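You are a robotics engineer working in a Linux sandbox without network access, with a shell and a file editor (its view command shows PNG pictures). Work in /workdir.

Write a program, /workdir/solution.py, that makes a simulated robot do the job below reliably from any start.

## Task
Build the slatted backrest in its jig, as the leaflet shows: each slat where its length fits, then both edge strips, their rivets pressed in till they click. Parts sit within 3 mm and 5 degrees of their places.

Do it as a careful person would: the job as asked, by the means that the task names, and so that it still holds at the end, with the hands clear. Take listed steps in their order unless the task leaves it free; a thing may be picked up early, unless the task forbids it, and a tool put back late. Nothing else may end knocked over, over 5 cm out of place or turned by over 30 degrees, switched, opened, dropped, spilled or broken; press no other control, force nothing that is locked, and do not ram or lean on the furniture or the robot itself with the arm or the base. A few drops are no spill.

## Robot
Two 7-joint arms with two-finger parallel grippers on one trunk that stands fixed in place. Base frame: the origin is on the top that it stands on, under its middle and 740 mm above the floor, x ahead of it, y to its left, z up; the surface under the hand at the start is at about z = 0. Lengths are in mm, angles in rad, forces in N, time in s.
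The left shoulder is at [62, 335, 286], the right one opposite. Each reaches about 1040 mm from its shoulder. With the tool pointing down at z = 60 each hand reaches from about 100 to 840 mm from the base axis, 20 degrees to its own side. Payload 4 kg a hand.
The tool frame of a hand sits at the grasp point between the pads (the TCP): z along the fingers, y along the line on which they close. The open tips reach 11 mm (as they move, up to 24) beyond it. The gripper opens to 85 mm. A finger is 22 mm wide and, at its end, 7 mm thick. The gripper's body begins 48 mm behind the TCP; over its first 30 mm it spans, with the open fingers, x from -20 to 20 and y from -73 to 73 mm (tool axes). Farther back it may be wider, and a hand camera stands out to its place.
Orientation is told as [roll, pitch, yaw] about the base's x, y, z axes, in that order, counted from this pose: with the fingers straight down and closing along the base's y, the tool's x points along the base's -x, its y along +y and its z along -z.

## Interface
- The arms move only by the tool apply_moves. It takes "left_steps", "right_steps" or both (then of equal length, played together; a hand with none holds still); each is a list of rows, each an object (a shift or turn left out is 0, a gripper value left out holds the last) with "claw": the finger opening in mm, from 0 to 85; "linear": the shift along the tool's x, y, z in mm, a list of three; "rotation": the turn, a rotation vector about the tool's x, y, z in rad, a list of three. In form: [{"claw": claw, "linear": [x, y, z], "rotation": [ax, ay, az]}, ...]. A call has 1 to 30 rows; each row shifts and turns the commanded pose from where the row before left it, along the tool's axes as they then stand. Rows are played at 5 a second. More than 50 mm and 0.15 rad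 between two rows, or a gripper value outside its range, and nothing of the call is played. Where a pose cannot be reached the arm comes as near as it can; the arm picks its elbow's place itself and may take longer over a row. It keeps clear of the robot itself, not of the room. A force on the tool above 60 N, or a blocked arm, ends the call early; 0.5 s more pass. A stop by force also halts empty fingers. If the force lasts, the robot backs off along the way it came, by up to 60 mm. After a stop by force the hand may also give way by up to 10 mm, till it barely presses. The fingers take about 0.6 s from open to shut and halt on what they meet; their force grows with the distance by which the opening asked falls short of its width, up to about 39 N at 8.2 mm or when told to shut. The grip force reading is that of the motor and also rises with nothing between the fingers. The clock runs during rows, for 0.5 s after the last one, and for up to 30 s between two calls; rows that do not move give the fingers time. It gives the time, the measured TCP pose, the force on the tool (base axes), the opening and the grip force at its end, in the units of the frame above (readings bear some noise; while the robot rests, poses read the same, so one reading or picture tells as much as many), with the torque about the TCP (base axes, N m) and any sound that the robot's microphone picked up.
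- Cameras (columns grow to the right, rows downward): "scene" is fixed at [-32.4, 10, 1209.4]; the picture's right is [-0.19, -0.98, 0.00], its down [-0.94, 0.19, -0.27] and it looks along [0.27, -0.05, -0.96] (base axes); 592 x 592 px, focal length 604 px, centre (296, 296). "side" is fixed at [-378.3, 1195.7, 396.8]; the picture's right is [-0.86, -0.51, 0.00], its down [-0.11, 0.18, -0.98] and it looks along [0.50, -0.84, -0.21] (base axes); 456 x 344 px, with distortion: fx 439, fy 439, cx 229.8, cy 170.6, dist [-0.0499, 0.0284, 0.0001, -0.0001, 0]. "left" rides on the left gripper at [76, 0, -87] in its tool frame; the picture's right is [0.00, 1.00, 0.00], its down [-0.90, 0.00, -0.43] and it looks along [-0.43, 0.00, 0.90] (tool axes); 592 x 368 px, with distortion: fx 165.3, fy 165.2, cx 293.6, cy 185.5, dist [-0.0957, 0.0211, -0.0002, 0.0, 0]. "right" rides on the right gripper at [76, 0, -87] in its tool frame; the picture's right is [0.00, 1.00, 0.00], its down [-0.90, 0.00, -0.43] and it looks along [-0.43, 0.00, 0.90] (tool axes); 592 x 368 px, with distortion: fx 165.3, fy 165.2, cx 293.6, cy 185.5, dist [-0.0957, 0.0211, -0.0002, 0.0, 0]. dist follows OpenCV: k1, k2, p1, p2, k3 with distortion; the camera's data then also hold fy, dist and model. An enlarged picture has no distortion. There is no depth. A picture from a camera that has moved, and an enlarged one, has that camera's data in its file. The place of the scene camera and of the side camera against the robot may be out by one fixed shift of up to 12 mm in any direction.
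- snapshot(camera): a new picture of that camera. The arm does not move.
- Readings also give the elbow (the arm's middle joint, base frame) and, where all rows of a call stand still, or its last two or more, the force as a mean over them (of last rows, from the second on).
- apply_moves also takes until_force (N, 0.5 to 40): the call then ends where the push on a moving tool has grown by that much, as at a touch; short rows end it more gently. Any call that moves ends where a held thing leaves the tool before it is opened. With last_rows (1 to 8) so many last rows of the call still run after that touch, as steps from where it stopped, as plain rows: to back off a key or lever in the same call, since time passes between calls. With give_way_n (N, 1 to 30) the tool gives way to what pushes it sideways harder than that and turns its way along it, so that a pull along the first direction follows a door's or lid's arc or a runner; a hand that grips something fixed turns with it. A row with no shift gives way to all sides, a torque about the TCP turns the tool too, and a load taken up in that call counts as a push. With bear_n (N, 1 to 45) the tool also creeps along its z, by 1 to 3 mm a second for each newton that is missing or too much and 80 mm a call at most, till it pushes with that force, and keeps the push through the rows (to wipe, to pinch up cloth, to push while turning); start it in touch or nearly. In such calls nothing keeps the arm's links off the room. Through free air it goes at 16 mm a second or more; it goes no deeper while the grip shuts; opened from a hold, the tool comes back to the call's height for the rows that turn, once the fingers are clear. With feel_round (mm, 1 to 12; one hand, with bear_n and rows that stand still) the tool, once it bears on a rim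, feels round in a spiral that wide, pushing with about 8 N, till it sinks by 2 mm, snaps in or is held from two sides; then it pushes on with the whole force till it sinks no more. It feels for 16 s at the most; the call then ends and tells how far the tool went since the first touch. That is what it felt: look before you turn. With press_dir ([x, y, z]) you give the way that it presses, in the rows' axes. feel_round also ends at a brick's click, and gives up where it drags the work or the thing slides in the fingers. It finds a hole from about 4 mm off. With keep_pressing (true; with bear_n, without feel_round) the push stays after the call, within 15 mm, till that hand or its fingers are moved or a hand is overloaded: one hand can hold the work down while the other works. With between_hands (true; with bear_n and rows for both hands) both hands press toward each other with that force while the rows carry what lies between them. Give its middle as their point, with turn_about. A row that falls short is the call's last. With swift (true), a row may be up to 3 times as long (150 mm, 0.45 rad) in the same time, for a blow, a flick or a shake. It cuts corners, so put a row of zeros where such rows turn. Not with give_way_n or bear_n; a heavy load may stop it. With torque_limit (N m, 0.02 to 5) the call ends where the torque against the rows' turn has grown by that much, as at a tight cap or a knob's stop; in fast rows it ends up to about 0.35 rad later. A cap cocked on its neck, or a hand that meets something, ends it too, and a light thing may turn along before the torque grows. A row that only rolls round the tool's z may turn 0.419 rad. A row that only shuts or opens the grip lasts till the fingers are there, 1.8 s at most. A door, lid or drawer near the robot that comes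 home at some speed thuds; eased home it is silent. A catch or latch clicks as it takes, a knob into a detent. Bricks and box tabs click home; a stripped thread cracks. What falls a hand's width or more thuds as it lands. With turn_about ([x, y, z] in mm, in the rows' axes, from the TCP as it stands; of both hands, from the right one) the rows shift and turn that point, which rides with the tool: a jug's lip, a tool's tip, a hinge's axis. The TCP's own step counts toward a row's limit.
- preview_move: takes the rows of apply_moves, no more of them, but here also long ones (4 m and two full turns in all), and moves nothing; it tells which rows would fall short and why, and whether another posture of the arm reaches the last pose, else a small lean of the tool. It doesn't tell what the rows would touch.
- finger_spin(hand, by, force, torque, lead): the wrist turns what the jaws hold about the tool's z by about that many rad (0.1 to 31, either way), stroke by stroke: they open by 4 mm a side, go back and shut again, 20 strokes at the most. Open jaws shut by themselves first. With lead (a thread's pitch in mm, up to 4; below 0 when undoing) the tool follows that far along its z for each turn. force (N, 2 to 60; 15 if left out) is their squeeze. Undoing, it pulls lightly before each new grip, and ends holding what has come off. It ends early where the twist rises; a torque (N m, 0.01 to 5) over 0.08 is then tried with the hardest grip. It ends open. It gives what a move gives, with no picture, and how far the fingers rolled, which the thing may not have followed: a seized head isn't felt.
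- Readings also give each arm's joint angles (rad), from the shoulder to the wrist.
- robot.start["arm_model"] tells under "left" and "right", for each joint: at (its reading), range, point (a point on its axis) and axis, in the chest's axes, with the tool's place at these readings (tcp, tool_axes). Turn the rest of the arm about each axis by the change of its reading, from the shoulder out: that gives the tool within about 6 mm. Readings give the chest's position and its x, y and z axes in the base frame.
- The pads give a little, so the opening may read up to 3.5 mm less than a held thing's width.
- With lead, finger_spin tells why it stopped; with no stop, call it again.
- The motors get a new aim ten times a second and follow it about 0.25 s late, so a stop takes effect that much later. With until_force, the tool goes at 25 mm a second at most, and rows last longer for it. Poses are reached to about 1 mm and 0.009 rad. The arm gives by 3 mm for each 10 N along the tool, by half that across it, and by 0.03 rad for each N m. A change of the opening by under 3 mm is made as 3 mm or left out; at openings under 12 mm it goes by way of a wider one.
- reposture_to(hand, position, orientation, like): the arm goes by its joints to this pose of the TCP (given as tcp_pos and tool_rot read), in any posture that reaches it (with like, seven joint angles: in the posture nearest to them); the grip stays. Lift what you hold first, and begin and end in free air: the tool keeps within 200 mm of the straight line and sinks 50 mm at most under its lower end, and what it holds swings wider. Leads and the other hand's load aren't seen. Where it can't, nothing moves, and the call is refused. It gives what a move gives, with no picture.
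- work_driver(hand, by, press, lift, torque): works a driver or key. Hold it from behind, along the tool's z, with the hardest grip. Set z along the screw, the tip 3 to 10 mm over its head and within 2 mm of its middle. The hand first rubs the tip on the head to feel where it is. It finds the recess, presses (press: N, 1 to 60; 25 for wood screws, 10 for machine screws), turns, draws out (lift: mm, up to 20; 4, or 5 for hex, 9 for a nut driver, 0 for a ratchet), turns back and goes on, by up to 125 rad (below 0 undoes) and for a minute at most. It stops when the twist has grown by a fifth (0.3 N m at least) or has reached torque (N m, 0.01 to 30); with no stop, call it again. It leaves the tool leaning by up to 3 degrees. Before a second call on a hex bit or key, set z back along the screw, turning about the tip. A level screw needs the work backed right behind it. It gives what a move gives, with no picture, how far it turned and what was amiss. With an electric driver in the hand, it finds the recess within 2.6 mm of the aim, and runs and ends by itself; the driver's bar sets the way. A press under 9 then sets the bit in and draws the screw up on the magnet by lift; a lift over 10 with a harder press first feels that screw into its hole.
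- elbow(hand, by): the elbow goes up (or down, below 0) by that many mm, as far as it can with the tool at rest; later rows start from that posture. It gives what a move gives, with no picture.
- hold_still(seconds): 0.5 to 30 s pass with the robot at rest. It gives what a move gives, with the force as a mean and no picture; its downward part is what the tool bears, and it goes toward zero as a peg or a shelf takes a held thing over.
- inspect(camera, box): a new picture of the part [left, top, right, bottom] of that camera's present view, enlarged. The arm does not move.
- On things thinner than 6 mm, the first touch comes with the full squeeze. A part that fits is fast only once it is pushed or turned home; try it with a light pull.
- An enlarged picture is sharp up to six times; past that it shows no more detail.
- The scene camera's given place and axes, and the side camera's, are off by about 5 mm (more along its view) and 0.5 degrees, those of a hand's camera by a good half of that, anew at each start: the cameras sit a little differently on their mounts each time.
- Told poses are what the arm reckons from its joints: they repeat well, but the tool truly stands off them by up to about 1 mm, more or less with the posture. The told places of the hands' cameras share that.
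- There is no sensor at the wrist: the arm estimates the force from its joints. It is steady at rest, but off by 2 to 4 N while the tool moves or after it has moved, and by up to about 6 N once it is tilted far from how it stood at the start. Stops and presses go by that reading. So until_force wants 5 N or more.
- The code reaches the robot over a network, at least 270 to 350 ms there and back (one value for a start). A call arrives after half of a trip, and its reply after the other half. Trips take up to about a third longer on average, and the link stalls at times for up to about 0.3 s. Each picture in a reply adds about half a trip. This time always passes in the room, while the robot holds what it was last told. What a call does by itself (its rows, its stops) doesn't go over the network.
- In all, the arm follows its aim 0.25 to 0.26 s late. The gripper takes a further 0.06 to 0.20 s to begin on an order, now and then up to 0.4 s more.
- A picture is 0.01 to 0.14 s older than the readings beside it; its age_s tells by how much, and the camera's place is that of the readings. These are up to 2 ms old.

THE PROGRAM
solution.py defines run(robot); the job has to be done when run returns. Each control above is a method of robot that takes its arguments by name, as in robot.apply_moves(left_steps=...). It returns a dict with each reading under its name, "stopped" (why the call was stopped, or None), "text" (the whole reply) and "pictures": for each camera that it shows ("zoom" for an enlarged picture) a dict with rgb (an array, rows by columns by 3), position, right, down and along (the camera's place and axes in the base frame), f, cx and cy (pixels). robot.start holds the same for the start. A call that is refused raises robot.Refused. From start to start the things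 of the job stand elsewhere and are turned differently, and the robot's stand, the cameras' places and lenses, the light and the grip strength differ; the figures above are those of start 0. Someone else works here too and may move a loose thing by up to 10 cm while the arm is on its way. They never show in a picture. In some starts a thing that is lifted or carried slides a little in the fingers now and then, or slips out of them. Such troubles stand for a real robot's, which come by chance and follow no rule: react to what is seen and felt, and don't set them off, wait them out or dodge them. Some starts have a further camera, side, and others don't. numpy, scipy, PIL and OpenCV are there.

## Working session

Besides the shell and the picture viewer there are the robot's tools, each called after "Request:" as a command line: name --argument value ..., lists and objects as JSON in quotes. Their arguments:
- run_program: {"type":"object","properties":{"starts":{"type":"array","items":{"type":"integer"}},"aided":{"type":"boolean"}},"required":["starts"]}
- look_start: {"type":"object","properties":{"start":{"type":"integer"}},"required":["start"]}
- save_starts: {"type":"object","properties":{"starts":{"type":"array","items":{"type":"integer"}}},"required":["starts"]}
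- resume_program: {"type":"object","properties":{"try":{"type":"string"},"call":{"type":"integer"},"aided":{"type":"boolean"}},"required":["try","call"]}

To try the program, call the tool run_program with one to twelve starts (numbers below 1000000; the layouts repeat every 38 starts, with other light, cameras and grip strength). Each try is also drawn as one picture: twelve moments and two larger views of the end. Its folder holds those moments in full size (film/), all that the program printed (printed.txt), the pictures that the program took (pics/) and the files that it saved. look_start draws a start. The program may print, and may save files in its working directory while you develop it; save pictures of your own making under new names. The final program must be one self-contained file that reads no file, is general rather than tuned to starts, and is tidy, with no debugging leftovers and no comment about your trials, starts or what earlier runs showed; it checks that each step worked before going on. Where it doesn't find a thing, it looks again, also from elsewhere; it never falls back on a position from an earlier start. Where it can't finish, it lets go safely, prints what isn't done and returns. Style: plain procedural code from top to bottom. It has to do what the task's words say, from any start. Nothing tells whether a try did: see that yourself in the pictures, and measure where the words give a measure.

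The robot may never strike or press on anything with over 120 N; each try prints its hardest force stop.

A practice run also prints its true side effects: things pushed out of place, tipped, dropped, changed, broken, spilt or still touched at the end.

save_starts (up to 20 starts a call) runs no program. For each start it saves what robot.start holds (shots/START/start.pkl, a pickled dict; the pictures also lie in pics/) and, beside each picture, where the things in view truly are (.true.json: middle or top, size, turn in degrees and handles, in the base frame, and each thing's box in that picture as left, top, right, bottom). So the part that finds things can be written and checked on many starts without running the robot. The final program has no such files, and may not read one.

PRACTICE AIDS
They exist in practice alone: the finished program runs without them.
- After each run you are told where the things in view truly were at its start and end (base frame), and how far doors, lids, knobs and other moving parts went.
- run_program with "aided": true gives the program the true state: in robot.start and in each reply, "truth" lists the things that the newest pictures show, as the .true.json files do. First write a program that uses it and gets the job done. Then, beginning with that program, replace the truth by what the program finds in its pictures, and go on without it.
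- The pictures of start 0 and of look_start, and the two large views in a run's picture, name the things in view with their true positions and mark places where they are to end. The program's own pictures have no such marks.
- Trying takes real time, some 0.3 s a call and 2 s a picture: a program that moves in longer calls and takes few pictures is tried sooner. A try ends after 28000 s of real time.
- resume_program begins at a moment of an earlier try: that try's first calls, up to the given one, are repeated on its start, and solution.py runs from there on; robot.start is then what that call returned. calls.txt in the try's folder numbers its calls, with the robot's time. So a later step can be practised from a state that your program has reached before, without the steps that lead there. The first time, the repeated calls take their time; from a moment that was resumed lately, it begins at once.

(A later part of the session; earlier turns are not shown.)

View /workdir/view/a.png

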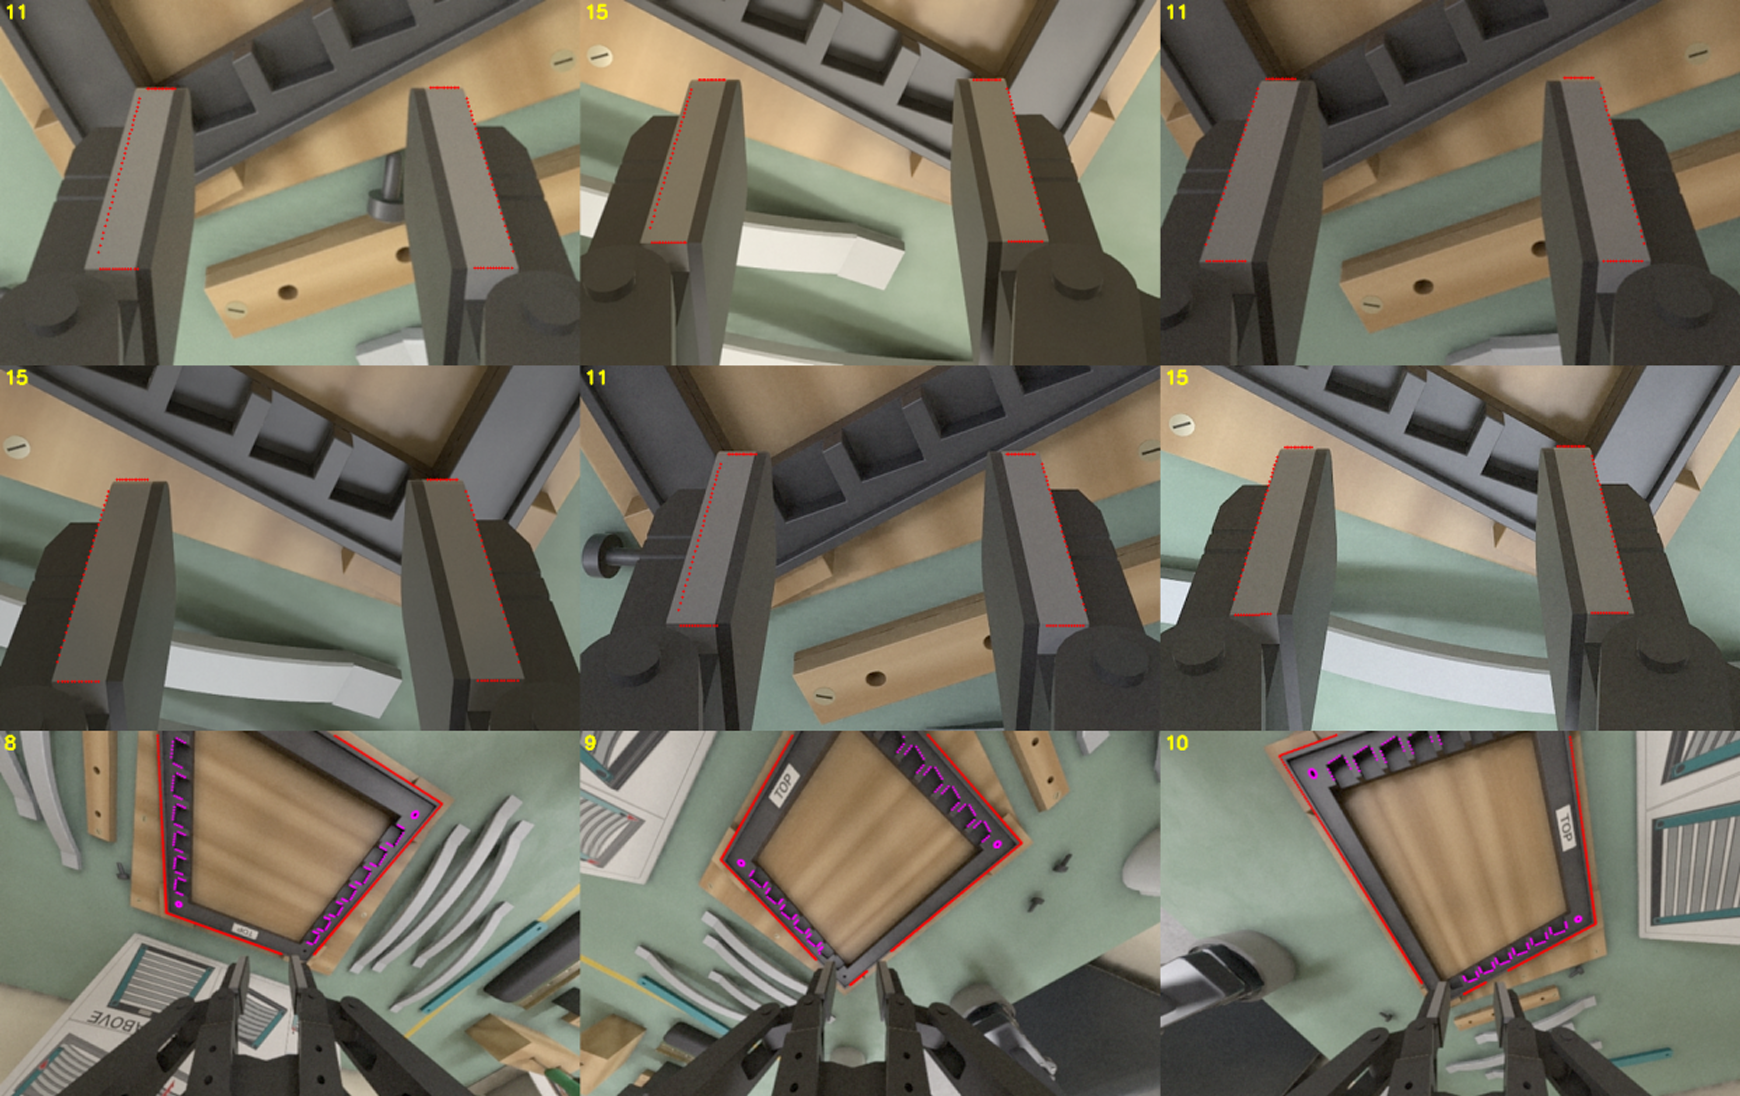

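```bash
cd /workdir && ls -la . src dev && cat src/a_base.py
```

```text
.:
total 92
drwxr-xr-x  9 agent agent  4096 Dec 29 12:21 .
drwxr-xr-x 22 root  root   4096 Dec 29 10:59 ..
drwxr-xr-x  2 agent agent  4096 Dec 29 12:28 dev
drwxr-xr-x  2 agent agent  4096 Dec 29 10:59 pics
drwxr-xr-x 27 agent agent  4096 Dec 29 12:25 runs
drwxr-xr-x 42 agent agent  4096 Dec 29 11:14 shots
-rw-r--r--  1 agent agent 57216 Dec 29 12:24 solution.py
drwxr-xr-x  2 agent agent  4096 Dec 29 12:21 src
drwxr-xr-x  3 agent agent  4096 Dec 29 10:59 start0
drwxr-xr-x  2 agent agent  4096 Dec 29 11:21 view

dev:
total 108
drwxr-xr-x 2 agent agent 4096 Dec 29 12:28 .
drwxr-xr-x 9 agent agent 4096 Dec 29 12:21 ..
-rw-r--r-- 1 agent agent  302 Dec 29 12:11 build.py
-rw-r--r-- 1 agent agent 1670 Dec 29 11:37 col.py
-rw-r--r-- 1 agent agent 4087 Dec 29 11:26 core0.py
-rw-r--r-- 1 agent agent 1391 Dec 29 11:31 geo1.pkl
-rw-r--r-- 1 agent agent 4552 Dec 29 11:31 geo1.py
-rw-r--r-- 1 agent agent 2994 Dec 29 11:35 geo2.py
-rw-r--r-- 1 agent agent 1131 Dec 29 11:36 geo3.py
-rw-r--r-- 1 agent agent 2901 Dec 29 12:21 hooks.py
-rw-r--r-- 1 agent agent 2317 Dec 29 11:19 kin0.py
-rw-r--r-- 1 agent agent 1063 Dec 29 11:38 layout.py
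-rw-r--r-- 1 agent agent 1331 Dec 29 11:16 lib0.py
-rw-r--r-- 1 agent agent 1202 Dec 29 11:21 lib1.py
-rw-r--r-- 1 agent agent  459 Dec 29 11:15 mont.py
-rw-r--r-- 1 agent agent 3249 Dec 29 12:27 off.py
-rw-r--r-- 1 agent agent 1089 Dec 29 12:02 t1.py
-rw-r--r-- 1 agent agent  150 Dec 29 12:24 t2.py
-rw-r--r-- 1 agent agent 1459 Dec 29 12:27 t3.py
-rw-r--r-- 1 agent agent  773 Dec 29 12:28 t4.py
-rw-r--r-- 1 agent agent  588 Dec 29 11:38 truth.py
-rw-r--r-- 1 agent agent  266 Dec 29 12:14 v.py
-rw-r--r-- 1 agent agent 4271 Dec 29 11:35 vis0.py
-rw-r--r-- 1 agent agent 2959 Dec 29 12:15 x1.py
-rw-r--r-- 1 agent agent  124 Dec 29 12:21 x2.py

src:
total 72
drwxr-xr-x 2 agent agent  4096 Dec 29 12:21 .
drwxr-xr-x 9 agent agent  4096 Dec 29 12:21 ..
-rw-r--r-- 1 agent agent 11519 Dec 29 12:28 a_base.py
-rw-r--r-- 1 agent agent 12943 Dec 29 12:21 b_motion.py
-rw-r--r-- 1 agent agent 11229 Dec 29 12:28 c_vision.py
-rw-r--r-- 1 agent agent 18406 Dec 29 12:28 d_find.py
-rw-r--r-- 1 agent agent  1675 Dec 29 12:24 z_run.py
"""Build the slatted backrest: seven slats, two edge strips and four push rivets.

The hand cameras find and measure everything by fitting the outlines of the known parts to the
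pictures. Lengths are in mm and angles in rad; a pose is a 4 x 4 matrix in the base frame.
"""
import contextlib
import functools
import heapq
import itertools
from types import SimpleNamespace

import cv2
import numpy as np
from numpy.linalg import inv, norm
from scipy import ndimage
from scipy.spatial.transform import Rotation

HANDS = ("right", "left")
UP = np.array([0.0, 0.0, 1.0])

# The parts. The frame's x points to its TOP end, and its z counts from the face under the strips.
SLAT_LENGTHS = 229.25 + 9.55 * np.arange(7)
SLAT_WIDTH, SLAT_PAD, SLAT_THICK, SLAT_HEIGHT = 20.0, 19.0, 7.5, 27.0
STRIP_LENGTH, STRIP_WIDTH, STRIP_THICK, STRIP_HOLE = 246.2, 24.0, 8.0, 112.6
HEAD_RADIUS, HEAD_THICK, DOME, SHANK_RADIUS, SHANK = 7.45, 6.0, 2.4, 2.9, 16.0
FRAME_END, FRAME_SIDE, FRAME_TAPER, FRAME_HEIGHT, FRAME_RIM = 130.1, 142.15, 0.17, 24.2, 3.35
POCKET_PITCH, POCKET_DEPTH, POCKET_PLAY = 28.0, 7.5, 0.55
HOLES = np.array([[111, -106.1, 0], [-111, -143.9, 0], [111, 106.1, 0], [-111, 143.9, 0]])

# The arms. SIGNS turns joint readings into turns about z, y, z, y, z, y, z from the shoulder out.
SHOULDER = {"right": np.array([60.0, -330.0, 285.7]), "left": np.array([60.0, 330.0, 285.7])}
SIGNS = {"right": np.array([1, 1, -1, 1, -1, 1, -1]), "left": np.array([-1, 1, 1, 1, 1, 1, 1])}
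UPPER_ARM, FOREARM, WRIST, LINK_RADIUS = 420.8, 314.4, 309.4, 62
JOINT_LOW = np.array([-2.2, -2.0, -2.9, 0.45, -2.9, -1.9, -2.85])
JOINT_HIGH = np.array([2.2, 2.0, 2.9, 2.49, 2.9, 1.9, 2.85])
CAMERA_AT = np.array([76.0, 0.0, -87.0])
FLIP = np.diag([-1.0, 1.0, -1.0, 1.0])  # The tool's axes at told angles of zero.

# The height map. What is not seen to be table counts as TALL, and what lies beyond the table as a WALL.
MAP_ORIGIN, MAP_SIZE = np.array([-300, -1200]), (1300, 2300)
TABLE, TALL, WALL = -1.0, 280.0, 3000.0
POSTS = [((0, 0), 58), ((60, -330), 50), ((60, 330), 50)]  # The robot's trunk and the feet of its arms.

# All that is known during a run; run() fills it.
job = SimpleNamespace()


class Setback(Exception):
    """A step did not work; the part in question is to be looked for and tried again."""


# ---------------------------------------------------------------------------------------- poses

def pose(at=(0, 0, 0), heading=0.0, pitch=0.0, roll=0.0):
    result = np.eye(4)
    result[:3, :3] = Rotation.from_euler("ZYX", [heading, pitch, roll]).as_matrix()
    result[:3, 3] = at
    return result


def tool_pose(at, heading, lean=0.0, roll=0.0):
    """Fingers down with the camera on the side of heading; a positive lean raises the camera."""
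    return pose(at, heading, -lean, np.pi + roll)


def nudge(change):
    """The pose made of a shift and a rotation vector."""
    result = np.eye(4)
    result[:3, :3] = cv2.Rodrigues(np.array(change[3:6], float))[0]
    result[:3, 3] = change[:3]
    return result


def moved(base, shift):
    result = base.copy()
    result[:3, 3] += shift
    return result


def apply(base, points):
    return np.asarray(points, float) @ base[:3, :3].T + base[:3, 3]


def heading_of(vector):
    return np.arctan2(vector[1], vector[0])


def towards(heading):
    return np.array([np.cos(heading), np.sin(heading), 0.0])


def wrap(angle):
    return (angle + np.pi) % (2 * np.pi) - np.pi


def unit(vectors):
    return vectors / np.maximum(norm(vectors, axis=-1, keepdims=True), 1e-9)


# --------------------------------------------------------------------------------------- shapes
# A shape has convex pieces (its volume) and edge samples. A sample holds a point, the edge's
# direction and the normals of the two faces that meet there. It is seen where just one of the
# faces looks at the camera; the lip of a dark hollow is seen wherever its first face does.

def edge(start, end, first, second, step, lip=False):
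    start, end = np.asarray(start, float), np.asarray(end, float)
    count = max(1, round(norm(end - start) / step))
    points = start + (np.arange(count)[:, None] + 0.5) / count * (end - start)
    return np.c_[points, np.tile(np.r_[unit(end - start), first, second, lip], (count, 1))]


def ring(radius, count):
    angles = np.arange(count) * 2 * np.pi / count
    return radius * np.c_[np.cos(angles), np.sin(angles), np.zeros(count)]


def hole_lip(centre, radius, face):
    points = centre + ring(radius, 20)
    return [edge(a, b, face, unit(centre - (a + b) / 2), 9, True)
            for a, b in zip(points, np.roll(points, -1, 0))]


def prism_edges(outline, depth, step):
    """Edges of an outline, listed anticlockwise about depth, that is swept along depth."""
    axis = unit(depth)
    ends = np.roll(outline, -1, 0)
    sides = unit(np.cross(ends - outline, axis))
    edges = []
    for a, b, side, before in zip(outline, ends, sides, np.roll(sides, 1, 0)):
        edges += [edge(a, b, -axis, side, step), edge(a + depth, b + depth, axis, side, step),
                  edge(a, a + depth, side, before, step / 2)]
    return edges


def box(xs, ys, zs):
    return np.array(list(itertools.product(xs, ys, zs)), float)


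def make_shape(colour, pieces, edges, **sizes):
    return SimpleNamespace(colour=colour, pieces=pieces, points=np.vstack(pieces), edges=np.vstack(edges), **sizes)


def slat_top(length, x):
    """Height of a slat's upper face above its feet."""
    rise = np.maximum(1 - (x / (length / 2 - SLAT_PAD)) ** 2, 0)
    return SLAT_THICK + (SLAT_HEIGHT - SLAT_THICK) * rise


def slat_shape(length):
    """A slat along x, arch up, with its origin between its feet."""
    xs = np.r_[-length / 2, np.linspace(-1, 1, 13) * (length / 2 - SLAT_PAD), length / 2]
    top = np.c_[xs, np.full(len(xs), -SLAT_WIDTH / 2), slat_top(length, xs)]
    bottom = top - SLAT_THICK * UP
    across = np.array([0, SLAT_WIDTH, 0])
    sections = np.stack([top, bottom, top + across, bottom + across], 1)
    pieces = [np.vstack(pair) for pair in zip(sections, sections[1:])]
    edges = prism_edges(np.vstack([top, bottom[::-1]]), across, 3)
    return make_shape("slat", pieces, edges, length=length, width=SLAT_WIDTH, height=SLAT_HEIGHT)


def strip_shape():
    """A strip along x with its origin in the middle of its lower face."""
    corner = ring(5.0, 12)
    outline = np.array([corner[(3 * i + k) % 12] + [sx * (STRIP_LENGTH / 2 - 5), sy * (STRIP_WIDTH / 2 - 5), 0]
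                        for i, (sx, sy) in enumerate(((1, 1), (-1, 1), (-1, -1), (1, -1))) for k in range(4)])
    edges = prism_edges(outline, STRIP_THICK * UP, 3)
    for x in (-STRIP_HOLE, STRIP_HOLE):
        edges += hole_lip(np.array([x, 0, STRIP_THICK]), 3.45, UP)
    xs = np.linspace(-0.5, 0.5, 13) * STRIP_LENGTH
    pieces = [box(pair, (-STRIP_WIDTH / 2, STRIP_WIDTH / 2), (0, STRIP_THICK)) for pair in zip(xs, xs[1:])]
    return make_shape("strip", pieces, edges, length=STRIP_LENGTH, width=STRIP_WIDTH, height=STRIP_THICK)


def rivet_shape():
    """A rivet with its origin in the middle of its head and its shank along x."""
    under, tip = HEAD_THICK / 2, HEAD_THICK / 2 + SHANK
    head = [(-under - DOME, 0.01), (-under - 0.8 * DOME, 3.3), (-under - 0.35 * DOME, 6), (-under, HEAD_RADIUS),
            (under, HEAD_RADIUS)]
    shank = [(under, SHANK_RADIUS), (tip - 2, SHANK_RADIUS), (tip, 1.8), (tip, 0.01)]
    circle = np.roll(ring(1.0, 36), 1, 1)
    grid = np.array([radius * circle + [x, 0, 0] for x, radius in head + shank])
    ahead = np.roll(grid, -1, 1)
    faces = unit(np.cross((ahead - grid)[1:] + (ahead - grid)[:-1], grid[1:] - grid[:-1]))
    edges = []
    for i, k in itertools.product(range(len(faces)), range(36)):
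        edges.append(edge(grid[i, k], grid[i + 1, k], faces[i, k], faces[i, k - 1], 1.0))
        if i not in (0, len(head)):
            edges.append(edge(grid[i, k], ahead[i, k], faces[i, k], faces[i - 1, k], 1.0))
    pieces = [grid[:len(head), ::3].reshape(-1, 3), grid[len(head):, ::6].reshape(-1, 3)]
    return make_shape("dark", pieces, edges, length=tip + under + DOME, width=2 * HEAD_RADIUS)


def frame_outline(inset, z):
    end, side = FRAME_END - inset, FRAME_SIDE - inset
    return np.array([[sx * end, sy * (side - FRAME_TAPER * sx * end), z]
                     for sx, sy in ((1, 1), (-1, 1), (-1, -1), (1, -1))])


def frame_shape():
    """The frame's rim, holes and pockets; the pieces also cover the jig and the rivet holder."""
    outer, rim, face, inner = (frame_outline(*a) for a in ((0, FRAME_RIM), (3, FRAME_RIM), (0, 0), (26, 0)))
    pieces, edges, rails = [], [], []
    for i in range(4):
        side = unit(np.cross(outer[i] - outer[i - 1], UP))
        edges.append(edge(outer[i - 1], outer[i], UP, side, 2))
        edges += hole_lip(HOLES[i], 3.33, UP)
        pieces += [np.vstack([a[[i - 1, i]], b[[i - 1, i]]]) for a, b in ((outer, rim), (face, inner))]
        rails.append(np.vstack([outline[[i - 1, i]] * [1, 1, 0] + z * UP for outline in (outer, frame_outline(34, 0))
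                                for z in (FRAME_RIM, 9 - FRAME_HEIGHT)]))
        pieces.append(box(outer[i, 0] + np.sign(outer[i, 0]) * np.array([-43, 13]),
                          outer[i, 1] + np.sign(outer[i, 1]) * np.array([-43, 13 + 6 * (outer[i, 0] > 0)]), [-5]))
    for slot, sy in itertools.product(range(7), (1, -1)):
        x, y = POCKET_PITCH * (3 - slot), sy * (SLAT_LENGTHS[slot] / 2 + POCKET_PLAY)
        half = SLAT_WIDTH / 2 + POCKET_PLAY
        edges.append(edge([x - 8, y, 0], [x + 8, y, 0], UP, [0, -sy, 0], 3, True))
        edges += [edge([x + sx * half, y - 2 * sy, 0], [x + sx * half, y - 13 * sy, 0], UP, [-sx, 0, 0], 3, True)
                  for sx in (1, -1)]
    pieces += [box((-148.5, 148.5), (-184, 184), [9 - FRAME_HEIGHT]), box((-125, 65), (-238, -212), [12 - FRAME_HEIGHT])]
    return make_shape("dark", pieces, edges, rails=rails)


def tip_reach(opening):
    """How far the finger tips stand beyond the TCP."""
    return float(np.interp(opening, [0, 20, 40, 60, 85], [24.4, 24.3, 22.6, 19.2, 11.2]))


def gripper_pieces(opening):
    """Pads, fingers, linkages and palm in the tool frame."""
    y, z = opening / 2, tip_reach(opening)
    sections = [(11, [(y, z), (y + 6.5, z), (y + 6.5, z - 38), (y, z - 38)]),
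                (8, [(y + 6, z - 7), (y + 14, z - 8), (y + 14, z - 45), (y + 6, z - 45)]),
                (19.5, [(y, z - 39), (y + 15, z - 36), (24, -88), (6, -88)]),
                (13, [(y + 8, z - 36), (y + 27, z - 42), (y / 4 + 64, z / 2 - 80), (58, -92), (15, -92)])]
    pieces = [np.array([[sx * half, sy * b, c] for sx in (1, -1) for b, c in section])
              for half, section in sections for sy in (1, -1)]
    return pieces + [np.vstack([box((-19, 19), (-15, 15), [-48]), box((-30, 30), (-42, 42), [-90])])]


def pad_shape(opening):
    """The camera's side of the two light pads in the tool frame."""
    y, z = opening / 2, tip_reach(opening) - 3.3
    edges = []
    for sy in (1, -1):
        outside = sy * (y + 6.5)
        edges += [edge([11, outside, z - 2], [11, outside, z - 32], [1, 0, 0], [0, sy, 0], 1, True),
                  edge([11, sy * (y + 2), z - 33.95], [11, sy * (y + 6), z - 33.95], [1, 0, 0], -UP, 0.3, True),
                  edge([11, sy * (y + 2), z], [11, sy * (y + 6), z], [1, 0, 0], UP, 0.3)]
    return make_shape("dark", gripper_pieces(opening), edges)


SLATS = [slat_shape(length) for length in SLAT_LENGTHS]
STRIP, RIVET, FRAME = strip_shape(), rivet_shape(), frame_shape()
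```

```bash
cd /workdir && cat src/b_motion.py
```

```text
# ------------------------------------------------------------------------------ the arms' geometry

def posture(hand, tool):
    """Joint turns that reach a tool pose with the elbow straight up, or None."""
    wrist = tool[:3, 3] - WRIST * tool[:3, 2] - SHOULDER[hand]
    cosine = (wrist @ wrist - UPPER_ARM ** 2 - FOREARM ** 2) / (2 * UPPER_ARM * FOREARM)
    if abs(cosine) >= 1:
        return None
    bend, azimuth = np.arccos(cosine), heading_of(wrist)
    lift = np.arctan2(norm(wrist[:2]), wrist[2]) - np.arctan2(FOREARM * np.sin(bend), UPPER_ARM + FOREARM * cosine)
    turn = pose(heading=azimuth, pitch=lift + bend)[:3, :3].T @ tool[:3, :3] * [-1, -1, 1]
    twist, flex, spin = heading_of(turn[:, 2]), np.arccos(np.clip(turn[2, 2], -1, 1)), np.arctan2(turn[2, 1], -turn[2, 0])
    if abs(twist) > np.pi / 2:
        twist, flex, spin = wrap(twist + np.pi), -flex, wrap(spin + np.pi)
    joints = np.array([azimuth, lift, 0, bend, twist, flex, spin])
    return joints if (JOINT_LOW < joints).all() and (joints < JOINT_HIGH).all() else None


def strain(joints):
    """How awkward a posture is: a straight or fully bent wrist, a folded or stretched elbow."""
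    return (4 * max(0, 0.3 - abs(joints[5])) + 3 * max(0, abs(joints[5]) - 1.6) + 3 * max(0, joints[3] - 2.35)
            + 3 * max(0, 0.9 - joints[3]) + 2 * max(0, abs(joints[6]) - 2.5))


def arm_places(hand, joints):
    """For rows of joint turns: points along the arm's links, the TCPs and the tool's axes."""
    upper = Rotation.from_euler("ZY", joints[:, :2])
    fore = upper * Rotation.from_euler("ZY", joints[:, 2:4])
    last = fore * Rotation.from_euler("ZYZ", joints[:, 4:])
    elbow = SHOULDER[hand] + upper.apply(UPPER_ARM * UP)
    wrist = elbow + fore.apply(FOREARM * UP)
    tcp = wrist + last.apply(WRIST * UP)
    links = np.concatenate([np.linspace(a, b, 6, axis=1) for a, b in (
        (SHOULDER[hand], elbow), (elbow, wrist), (wrist, wrist + 0.45 * (tcp - wrist)))], 1)
    return links, tcp, last.as_matrix() * [-1, -1, 1]


def point_cloud(pieces, step):
    return np.vstack([np.linspace(a, b, int(norm(b - a) / step) + 2)
                      for piece in pieces for a, b in itertools.combinations(piece, 2)])


@functools.lru_cache(maxsize=None)
def hand_cloud(opening, step):
    """Points on the hand in the tool frame; step is their spacing on the fingers."""
    gripper = gripper_pieces(opening)
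    body = [box((63, 98), (-18, 18), (-115, -80)), box((-55, -29), (-20, 20), (-122, -84)),
            box((0, 82), (-46, 46), (-168, -138))]
    rings = [ring(radius, 24) + z * UP for radius, z in ((39, -90), (39, -115), (47, -140), (47, -180))]
    return np.vstack([point_cloud(gripper[:4], step), point_cloud(gripper[4:] + body, 4 * step), *rings])


# ---------------------------------------------------------------------------------- the height map

def cells(points):
    places = np.round(points[..., :2] - MAP_ORIGIN).astype(int)
    return np.clip(places[..., 1], 0, MAP_SIZE[1] - 1), np.clip(places[..., 0], 0, MAP_SIZE[0] - 1)


def part_heights(margin, skip=None):
    """The height of the jig and the parts on each square millimetre, all widened by margin."""
    bodies = [(thing.shape, thing.pose) for thing in job.loose + job.placed if thing is not skip]
    if job.frame is not None:
        bodies.append((FRAME, job.frame))
    heights = np.full(MAP_SIZE[::-1], TABLE, np.float32)
    for piece in sorted((apply(where, piece) for shape, where in bodies for piece in shape.pieces),
                        key=lambda piece: piece[:, 2].max()):
        fill(heights, piece[:, :2] - MAP_ORIGIN, float(piece[:, 2].max()))
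    return cv2.dilate(heights, disc(margin))


def height_map(margin, skip=None):
    return np.maximum(part_heights(margin, skip), job.room)


def headroom(points, heights):
    """How far the lowest of the points stays above the map."""
    return (points[..., 2] - heights[cells(points)]).min()


def links_clear(hand, links):
    """Whether the arm's links keep off tall things and off the other arm."""
    other = other_hand(hand)
    theirs, tcp, _ = arm_places(other, job.arm[other].joints[None])
    gap = norm(links.reshape(-1, 1, 3) - np.vstack([theirs[0], tcp]), axis=2).min()
    return gap > 170 and headroom(links[:, 3:] - LINK_RADIUS * UP, job.room_for_links) > 0


def other_hand(hand):
    return HANDS[1 - HANDS.index(hand)]


def moving_cloud(hand, opening, load):
    cloud = hand_cloud(round(opening), 8)
    return cloud if load is None else np.vstack([cloud, apply(load.pose, load.shape.points)])


def travel_map():
    """Heights to stay above in free moves; low things that went unseen are cleared as well."""
    return np.maximum(height_map(8), 30) + 6


def hover_over(hand, tool, cloud, heights):
    """The lowest pose straight above a tool pose from which the arm can travel, or None."""
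    rise = max(0.0, 3 - headroom(apply(tool, cloud), heights))
    hover = moved(tool, rise * UP)
    joints = posture(hand, hover)
    if rise > 110 or joints is None or headroom(arm_places(hand, joints[None])[0][:, 3:] - LINK_RADIUS * UP,
                                                job.room_for_links) <= 0:
        return None
    return hover


# ------------------------------------------------------------------------------------------ motion

def note(reply):
    """Keep a reply's readings."""
    for hand in HANDS:
        if hand + "_tcp_pos" in reply:
            arm = job.arm[hand]
            arm.tool = pose(reply[hand + "_tcp_pos"], *reply[hand + "_tool_rot"][::-1]) @ FLIP
            arm.joints = SIGNS[hand] * reply[hand + "_joint angles"]
            arm.opening, arm.squeeze = reply[hand + "_gripper_width"], reply[hand + "_grasp_force"]
            arm.force = np.array(reply[hand + "_contact_force"])
    job.clicks += any(line.startswith("heard") and ("snap" in line or "click" in line)
                      for line in reply["text"].splitlines())
    return reply


def check_load(hand, reply):
    """Raise a setback if the part in the hand has slipped out."""
    arm = job.arm[hand]
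    if arm.load is not None and ("left the tool" in (reply["stopped"] or "") or arm.squeeze < 8
                                 or arm.opening < 0.4 * arm.load.width):
        arm.load = None
        raise Setback("the part slipped out of the fingers")


def slide(hand, target, step=15.0, rest=0, **options):
    """Move the tool straight to a pose. Gives the last reply; its "stopped" tells of a touch."""
    arm = job.arm[hand]
    start = arm.aim
    change = inv(start) @ target
    turn = Rotation.from_matrix(change[:3, :3]).as_rotvec()
    count = int(max(1, np.ceil(norm(change[:3, 3]) / step), np.ceil(norm(turn) / 0.1)))
    rows = [{"linear": (change[:3, 3] @ nudge(np.r_[0, 0, 0, turn * i / count])[:3, :3] / count).tolist(),
             "rotation": (turn / count).tolist()} for i in range(count)] + [{}] * rest
    arm.aim = target
    for first in range(0, len(rows), 30):
        reply = note(job.robot.apply_moves(**{hand + "_steps": rows[first:first + 30]}, **options))
        if reply["stopped"]:
            line = target[:3, 3] - start[:3, 3]
            share = np.clip((arm.tool[:3, 3] - start[:3, 3]) @ line / max(line @ line, 1e-6), 0, 1)
            arm.aim = start @ nudge(share * np.r_[change[:3, 3], turn])
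            break
    if norm(arm.aim[:3, 3] - arm.tool[:3, 3]) > 25:
        arm.aim = arm.tool
    check_load(hand, reply)
    return reply


def rise(hand, height, step=15.0):
    return slide(hand, moved(job.arm[hand].aim, height * UP), step)


def set_fingers(hand, opening):
    if abs(job.arm[hand].opening - opening) > 1:
        note(job.robot.apply_moves(**{hand + "_steps": [{"claw": float(opening)}]}))


def swing_is_clear(hand, first, second, cloud, heights):
    """Whether the even turn of all joints from one posture to another touches nothing."""
    joints = np.linspace(first, second, int(abs(second - first).sum() / 0.04) + 3)
    links, tcp, axes = arm_places(hand, joints)
    line = np.linspace(tcp[0], tcp[-1], len(tcp))
    if norm(tcp - line, axis=1).max() > 170 or tcp[:, 2].min() < line[:, 2].min() - 35:
        return False
    points = cloud @ axes.transpose(0, 2, 1) + tcp[:, None]
    spare = (points[..., 2] - heights[cells(points)]).min(1)
    return spare.min() >= min(0, spare[0] - 1, spare[-1] - 1) and links_clear(hand, links[1:])


def waypoints(hand, start, goal):
    """Tool poses by way of which the arm may get from one pose to another."""
    ends = [job.arm[hand].joints, posture(hand, goal)]
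    poses = [moved(end, height * UP) for end in (start, goal) for height in (25, 70, 150, 260)]
    azimuths = [ends[0][0], ends[1][0], (ends[0][0] + ends[1][0]) / 2, 0.0]
    spins = [ends[0][6], ends[1][6], -np.pi / 2, 0.0, np.pi / 2]
    for azimuth, spin, radius, z in itertools.product(azimuths, spins, (265, 340, 420), (115, 220, 340)):
        at = SHOULDER[hand] * [1, 1, 0] + radius * towards(azimuth) + z * UP
        poses.append(tool_pose(at, azimuth - spin))
    return poses


def plan(hand, goal, barred):
    """The tool poses of a free route to a goal, found by a best-first search, or None."""
    arm = job.arm[hand]
    cloud, heights = moving_cloud(hand, arm.opening, arm.load), travel_map()
    stops = [(arm.tool, arm.joints), (goal, posture(hand, goal))]
    for tool in waypoints(hand, arm.tool, goal):
        joints = posture(hand, tool)
        if joints is not None and headroom(apply(tool, cloud), heights) > 0:
            stops.append((tool, joints))
    joints = np.array([stop[1] for stop in stops])
    costs = abs(joints[:, None] - joints).max(2) + 0.2 * abs(joints[:, None] - joints).sum(2) + 0.3
    queue, reached = [(0.0, 0.0, [0])], set()
    for _ in range(6000):
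        if not queue:
            break
        _, cost, route = heapq.heappop(queue)
        here = route[-1]
        if here in reached:
            continue
        if here and (len(route) == 2 and any(abs(joints[here] - refused).max() < 0.01 for refused in barred)
                     or not swing_is_clear(hand, joints[route[-2]], joints[here], cloud, heights)):
            continue
        if here == 1:
            return [stops[i] for i in route[1:]]
        reached.add(here)
        for step in set(range(len(stops))) - reached:
            total = cost + costs[here, step]
            heapq.heappush(queue, (total + (step != 1) * costs[step, 1], total, route + [step]))
    return None


def lift_clear(hand):
    """Raise the hand till it and its load are above all that lies below them."""
    arm = job.arm[hand]
    need = 3 - headroom(apply(arm.aim, moving_cloud(hand, arm.opening, arm.load)), travel_map())
    if 2 < need < 120:
        rise(hand, need)


def travel(hand, goal):
    """Take the hand to a pose in free air by a route that touches nothing."""
    arm = job.arm[hand]
    lift_clear(hand)
    make_room(other_hand(hand), hand, goal)
    barred = []
    while len(barred) < 6:
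        route = plan(hand, goal, barred)
        if route is None:
            break
        for tool, joints in route:
            try:
                reply = note(job.robot.reposture_to(
                    hand=hand, position=tool[:3, 3].tolist(), like=(SIGNS[hand] * joints).tolist(),
                    orientation=Rotation.from_matrix((tool @ FLIP)[:3, :3]).as_euler("xyz").tolist()))
            except job.robot.Refused:
                barred.append(joints)
                break
            arm.aim = arm.tool if reply["stopped"] else tool
            check_load(hand, reply)
            if reply["stopped"]:
                raise Setback("the arm was stopped on its way")
        else:
            return
    raise Setback("no free route")


def make_room(hand, worker, goal):
    """Swing an idle arm outward if it stands near the way of the other one."""
    way = np.linspace(job.arm[worker].joints, posture(worker, goal), 5)
    links, tcp, _ = arm_places(worker, way)
    busy = np.vstack([links.reshape(-1, 3), tcp])

    def distance(joints):
        links, tcp, _ = arm_places(hand, joints[None])
        return norm(np.vstack([links[0], tcp])[:, None] - busy, axis=2).min()

    if job.parking or distance(job.arm[hand].joints) > 330:
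        return
    cloud, heights = moving_cloud(hand, job.arm[hand].opening, None), travel_map()
    options = []
    for azimuth in np.radians(np.arange(0, 91, 15)) * np.sign(SHOULDER[hand][1]):
        tool = tool_pose(SHOULDER[hand] * [1, 1, 0] + 265 * towards(azimuth) + 340 * UP, azimuth)
        if hover_over(hand, tool, cloud, heights) is not None:
            options.append((min(distance(posture(hand, tool)), 450) - 10 * abs(azimuth), tool))
    gap, tool = max(options, key=lambda option: option[0], default=(0, None))
    if gap > distance(job.arm[hand].joints) + 20:
        job.parking = True
        try:
            travel(hand, tool)
        finally:
            job.parking = False
```

```bash
cd /workdir && cat src/c_vision.py
```

```text
# ------------------------------------------------------------------------------------- pictures

def told_pose(shot):
    told = pose(shot["position"])
    told[:3, :3] = Rotation.from_matrix(np.c_[shot["right"], shot["down"], shot["along"]]).as_matrix()
    return told


def view_of(picture):
    """The pose that takes base coordinates to camera coordinates."""
    return inv(picture.told @ job.mount[picture.hand])


def pixels(picture, points):
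    """Picture places of points in camera coordinates."""
    return picture.centre + picture.f * points[..., :2] / np.maximum(points[..., 2:], 1.0)


def project(picture, points):
    return pixels(picture, apply(view_of(picture), points))


def ground_points(picture, places, z):
    """Where the rays through picture places come down to the height z."""
    camera = inv(view_of(picture))
    rays = np.c_[(np.atleast_2d(places) - picture.centre) / picture.f, np.ones(np.size(places) // 2)] @ camera[:3, :3].T
    return camera[:3, 3] + rays * ((z - camera[2, 3]) / np.minimum(rays[:, 2], -0.05))[:, None]


def sample(image, places, smooth=True):
    """Image values at an array of picture places; 0 outside the image."""
    grid = np.clip(places, -9999, 9999).astype(np.float32)
    return cv2.remap(image, grid[..., 0], grid[..., 1], cv2.INTER_LINEAR if smooth else cv2.INTER_NEAREST)


def fill(mask, corners, value=1):
    hull = cv2.convexHull(np.round(8 * np.clip(corners, -9999, 9999)).astype(np.int32))
    return cv2.fillConvexPoly(mask, hull, value, shift=3)


def silhouette(picture, pieces, where, grow=0):
    mask = np.zeros(picture.rgb.shape[:2], np.uint8)
    view = view_of(picture) @ where
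    for piece in pieces:
        points = apply(view, piece)
        if points[:, 2].min() > 1:
            fill(mask, pixels(picture, points))
    return cv2.dilate(mask, disc(grow))


def disc(radius):
    size = 2 * int(round(radius)) + 1
    return cv2.getStructuringElement(cv2.MORPH_ELLIPSE, (size, size))


def tones(rgb):
    """Per pixel: lack of green, warmth and brightness, as logarithms."""
    red, green, blue = np.moveaxis(np.log(cv2.GaussianBlur(rgb, (0, 0), 1.0) + 2), -1, 0)
    return np.dstack([red + blue - 2 * green, red - blue, green])


def table_tone(rgb):
    """The commonest greenish tone of a wide picture."""
    values = tones(rgb).reshape(-1, 3)
    values = values[(values[:, 2] > 3.7) & (values[:, 2] < 5.45)]
    values = values[values[:, 0] < np.percentile(values[:, 0], 15) + 0.1]
    return np.median(values, 0)


def colour_maps(rgb, table):
    """How much each pixel looks like the table, wood, a strip, a slat or a dark part (0 to 1)."""
    grey, warm, light = np.moveaxis(tones(rgb) - table.astype(np.float32), -1, 0)

    def above(values, level, width):
        return np.clip(0.5 + (values - level) / width, 0, 1)

    strip, wood = above(-warm, 0.40, 0.2), above(warm, 0.38, 0.2)
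    neutral = above(grey, 0.17, 0.12) * (1 - strip) * (1 - wood)
    backdrop = ((neutral < 0.3) & (light > -1.0)).astype(np.float32)
    level = cv2.blur(light * backdrop, (121, 121)) / (cv2.blur(backdrop, (121, 121)) + 0.02)
    bright = above(light - level, -0.28, 0.2)
    dark = np.maximum(neutral * (1 - bright), above(level - light, 1.0, 0.3))
    bare = above(-abs(grey), -0.13, 0.06) * above(-abs(warm), -0.22, 0.1)
    return {"table": bare * (1 - dark), "wood": wood * (1 - dark), "strip": strip * (1 - dark),
            "slat": neutral * bright, "dark": dark}


def develop(hand, shot, tool, opening):
    """Turn a picture of the robot's into one with camera pose, colour maps and the mask of what is in view."""
    picture = SimpleNamespace(hand=hand, rgb=np.asarray(shot["rgb"], np.float32), told=told_pose(shot), tool=tool,
                              f=shot["f"], centre=np.array([shot["cx"], shot["cy"]]) - 0.5, opening=opening)
    if hand not in job.table_tone:
        job.table_tone[hand] = table_tone(picture.rgb)
    picture.colours = colour_maps(picture.rgb, job.table_tone[hand])
    margin = picture.f * (0.004 if hand in job.calibrated else 0.05)
    picture.open = 1 - silhouette(picture, gripper_pieces(opening), tool, margin + 1)
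    picture.open[:4] = picture.open[-4:] = picture.open[:, :4] = picture.open[:, -4:] = 0
    return picture


# ------------------------------------------------------------------------------ fitting outlines

def visible_edges(picture, shape, view, mask):
    """The shape's edge samples that can be seen: points, picture places, outward normals, lip flags."""
    edges = shape.edges
    rays = inv(view)[:3, 3] - edges[:, :3]
    first, second = (edges[:, 6:9] * rays).sum(1) > 0, (edges[:, 9:12] * rays).sum(1) > 0
    lip = edges[:, 12] > 0
    edges = edges[np.where(lip, first, first & ~second if shape is FRAME else first != second)]
    points = apply(view, edges[:, :3])
    places = pixels(picture, points)
    along = pixels(picture, apply(view, edges[:, :3] + 0.1 * edges[:, 3:6])) - places
    normals = unit(along[:, ::-1] * [1, -1])
    outward = np.where(edges[:, 12:] > 0, edges[:, 9:12], edges[:, 6:9] + edges[:, 9:12])
    outward = pixels(picture, apply(view, edges[:, :3] + 0.1 * outward)) - places
    normals *= np.where((normals * outward).sum(1) < 0, -1, 1)[:, None]
    keep = points[:, 2] > 20
    if keep.any():
        keep &= sample(mask, places[None], False)[0] > 0
        if shape.colour != "dark" or shape is RIVET:
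            own = silhouette(picture, shape.pieces, inv(view_of(picture)) @ view)
            keep &= (sample(own, (places + 2.0 * normals)[None], False)[0] == 0) | (edges[:, 12] > 0)
    return edges[keep, :3], places[keep], normals[keep], edges[keep, 12] > 0


def find_edges(picture, colour, places, normals, lip, reach):
    """How far along its normal each edge lies from its expected place, and whether it is a clear one."""
    steps = np.arange(-np.ceil(reach) - 4, np.ceil(reach) + 4.1, 0.5)
    lines = places[:, None] + steps[None, :, None] * normals[:, None]
    along = (normals[:, ::-1] * [1, -1])[:, None]
    profile = sum(sample(picture.rgb, lines + k * along) for k in (-1, 0, 1)) / 3
    slope = 2 * ndimage.gaussian_filter1d(profile, 1.6, axis=1, order=1)
    strength = np.where(lip[:, None], -slope.sum(2) / np.sqrt(3), norm(slope, axis=2))
    member = sample(picture.colours[colour], lines)
    leaving = np.where(lip[:, None], 1, np.clip(np.roll(member, 5, 1) - np.roll(member, -5, 1), 0, 1))
    if colour == "dark":
        leaving = np.maximum(leaving, 0.5 * (slope.sum(2) > 0))
    peak = (strength >= np.roll(strength, 1, 1)) & (strength > np.roll(strength, -1, 1)) & (abs(steps) <= reach)
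    height, width = picture.open.shape
    peak &= ((lines > 2) & (lines < [width - 3, height - 3])).all(2)
    score = peak * np.sqrt(np.maximum(strength, 0)) * (0.15 + leaving) * np.exp(-0.5 * (steps / reach) ** 2)
    rows, best = np.arange(len(places)), np.clip(score.argmax(1), 1, len(steps) - 2)
    before, top, after = (strength[rows, best + k] for k in (-1, 0, 1))
    offsets = steps[best] + 0.25 * np.clip((before - after) / np.minimum(before - 2 * top + after, -1e-6), -1, 1)
    clear = (score[rows, best] > 0) & (top > 2.0)
    return offsets, clear * (0.25 + 0.75 * leaving[rows, best])


def fit_outlines(sights, spread, reaches, changes=0.0):
    """Find the small changes that lay outlines on their pictures.

    A sight is (picture, shape, mask, view), where view(changes) takes the shape to the camera.
    spread is each change's expected size, and reaches the search width of each round in mm.
    Gives the changes, the outline's visible points and whether each of them lies on an edge.
    """
    spread = np.asarray(spread, float)
    changes = changes + np.zeros(len(spread))
    for reach_mm in reaches:
        matrix, pull = np.diag(spread ** -2.0), -changes / spread ** 2
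        seen, hits = [np.zeros((0, 3))], [np.zeros(0, bool)]
        for picture, shape, mask, view in sights:
            points, places, normals, lip = visible_edges(picture, shape, view(changes), mask)
            if len(points) < 5:
                continue
            scale = picture.f / np.median(apply(view(changes), points)[:, 2])
            reach = max(2.0, reach_mm * scale)
            offsets, trust = find_edges(picture, shape.colour, places, normals, lip, reach)
            slopes = np.array([((pixels(picture, apply(view(changes + step), points)) - places) * normals).sum(1)
                               for step in np.diag(spread * 1e-3)]).T / (spread * 1e-3)
            weights = trust / (1 + (offsets / (0.35 * reach)) ** 2) ** 2 / max(1.0, 0.4 * reach) ** 2
            matrix += slopes.T @ (slopes * weights[:, None])
            pull += slopes.T @ (weights * offsets)
            seen.append(points)
            hits.append((trust > 0.4) & (abs(offsets) < max(1.2, 0.5 * scale)))
        changes += np.linalg.solve(matrix, pull)
    return changes, np.vstack(seen), np.concatenate(hits)


def locate(pictures, shape, guess, spread, reach, hidden_by=()):
    """Refine a shape's pose. spread: shifts and turns about its own axes and, for a slat, its stretch.

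    The result's share is the part of the outline that lies on edges; ends is the same for a bar's ends.
    """
    def view(picture):
        return lambda changes: view_of(picture) @ guess @ nudge(changes) @ np.diag([1 + changes[6], 1, 1, 1])

    sights = [(picture, shape, uncovered(picture, hidden_by), view(picture)) for picture in pictures]
    reaches = [*np.geomspace(reach, 0.6, 3 + int(2 * np.log(reach / 0.6))), 0.6]
    changes, points, hits = fit_outlines(sights, (*spread, 1e-6)[:7], reaches)
    at_ends = abs(points[:, 0]) > shape.points[:, 0].max() - 0.5
    return SimpleNamespace(shape=shape, pose=guess @ nudge(changes), stretch=1 + changes[6],
                           share=hits.sum() / max(len(hits), 20), ends=hits[at_ends].sum() / max(at_ends.sum(), 5))


def uncovered(picture, things, grow=2):
    """The mask of the pixels that show neither the hand nor one of the things."""
    mask = picture.open
    for thing in things:
        mask = mask & (1 - silhouette(picture, thing.shape.pieces, thing.pose, grow))
    return mask


def photograph(hand, points=None, margin=6):
    """An enlarged picture of some points of the room, or the whole view without distortion."""
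    arm, lens = job.arm[hand], job.robot.start["pictures"][hand]
    size = np.array(lens["rgb"].shape[1::-1], float)
    low, high = np.zeros(2), size
    if points is not None:
        rays = apply(inv(arm.tool @ job.camera[hand] @ job.mount[hand]), np.atleast_2d(points))
        rays = np.clip(rays[:, :2] / np.maximum(rays[:, 2:], 1), -2, 2)
        square = (rays ** 2).sum(1, keepdims=True)
        places = lens["f"] * rays * (1 + lens["dist"][0] * square + lens["dist"][1] * square ** 2) + [lens["cx"], lens["cy"]]
        half = size / 2 * np.clip(((np.ptp(places, axis=0) + 2 * margin) / size).max(), 1 / 6, 1)
        centre = np.clip((places.min(0) + places.max(0)) / 2, half, size - half)
        low, high = centre - half, centre + half
    reply = note(job.robot.inspect(camera=hand, box=np.r_[low, high].tolist()))
    return develop(hand, reply["pictures"]["zoom"], arm.tool, arm.opening)
```

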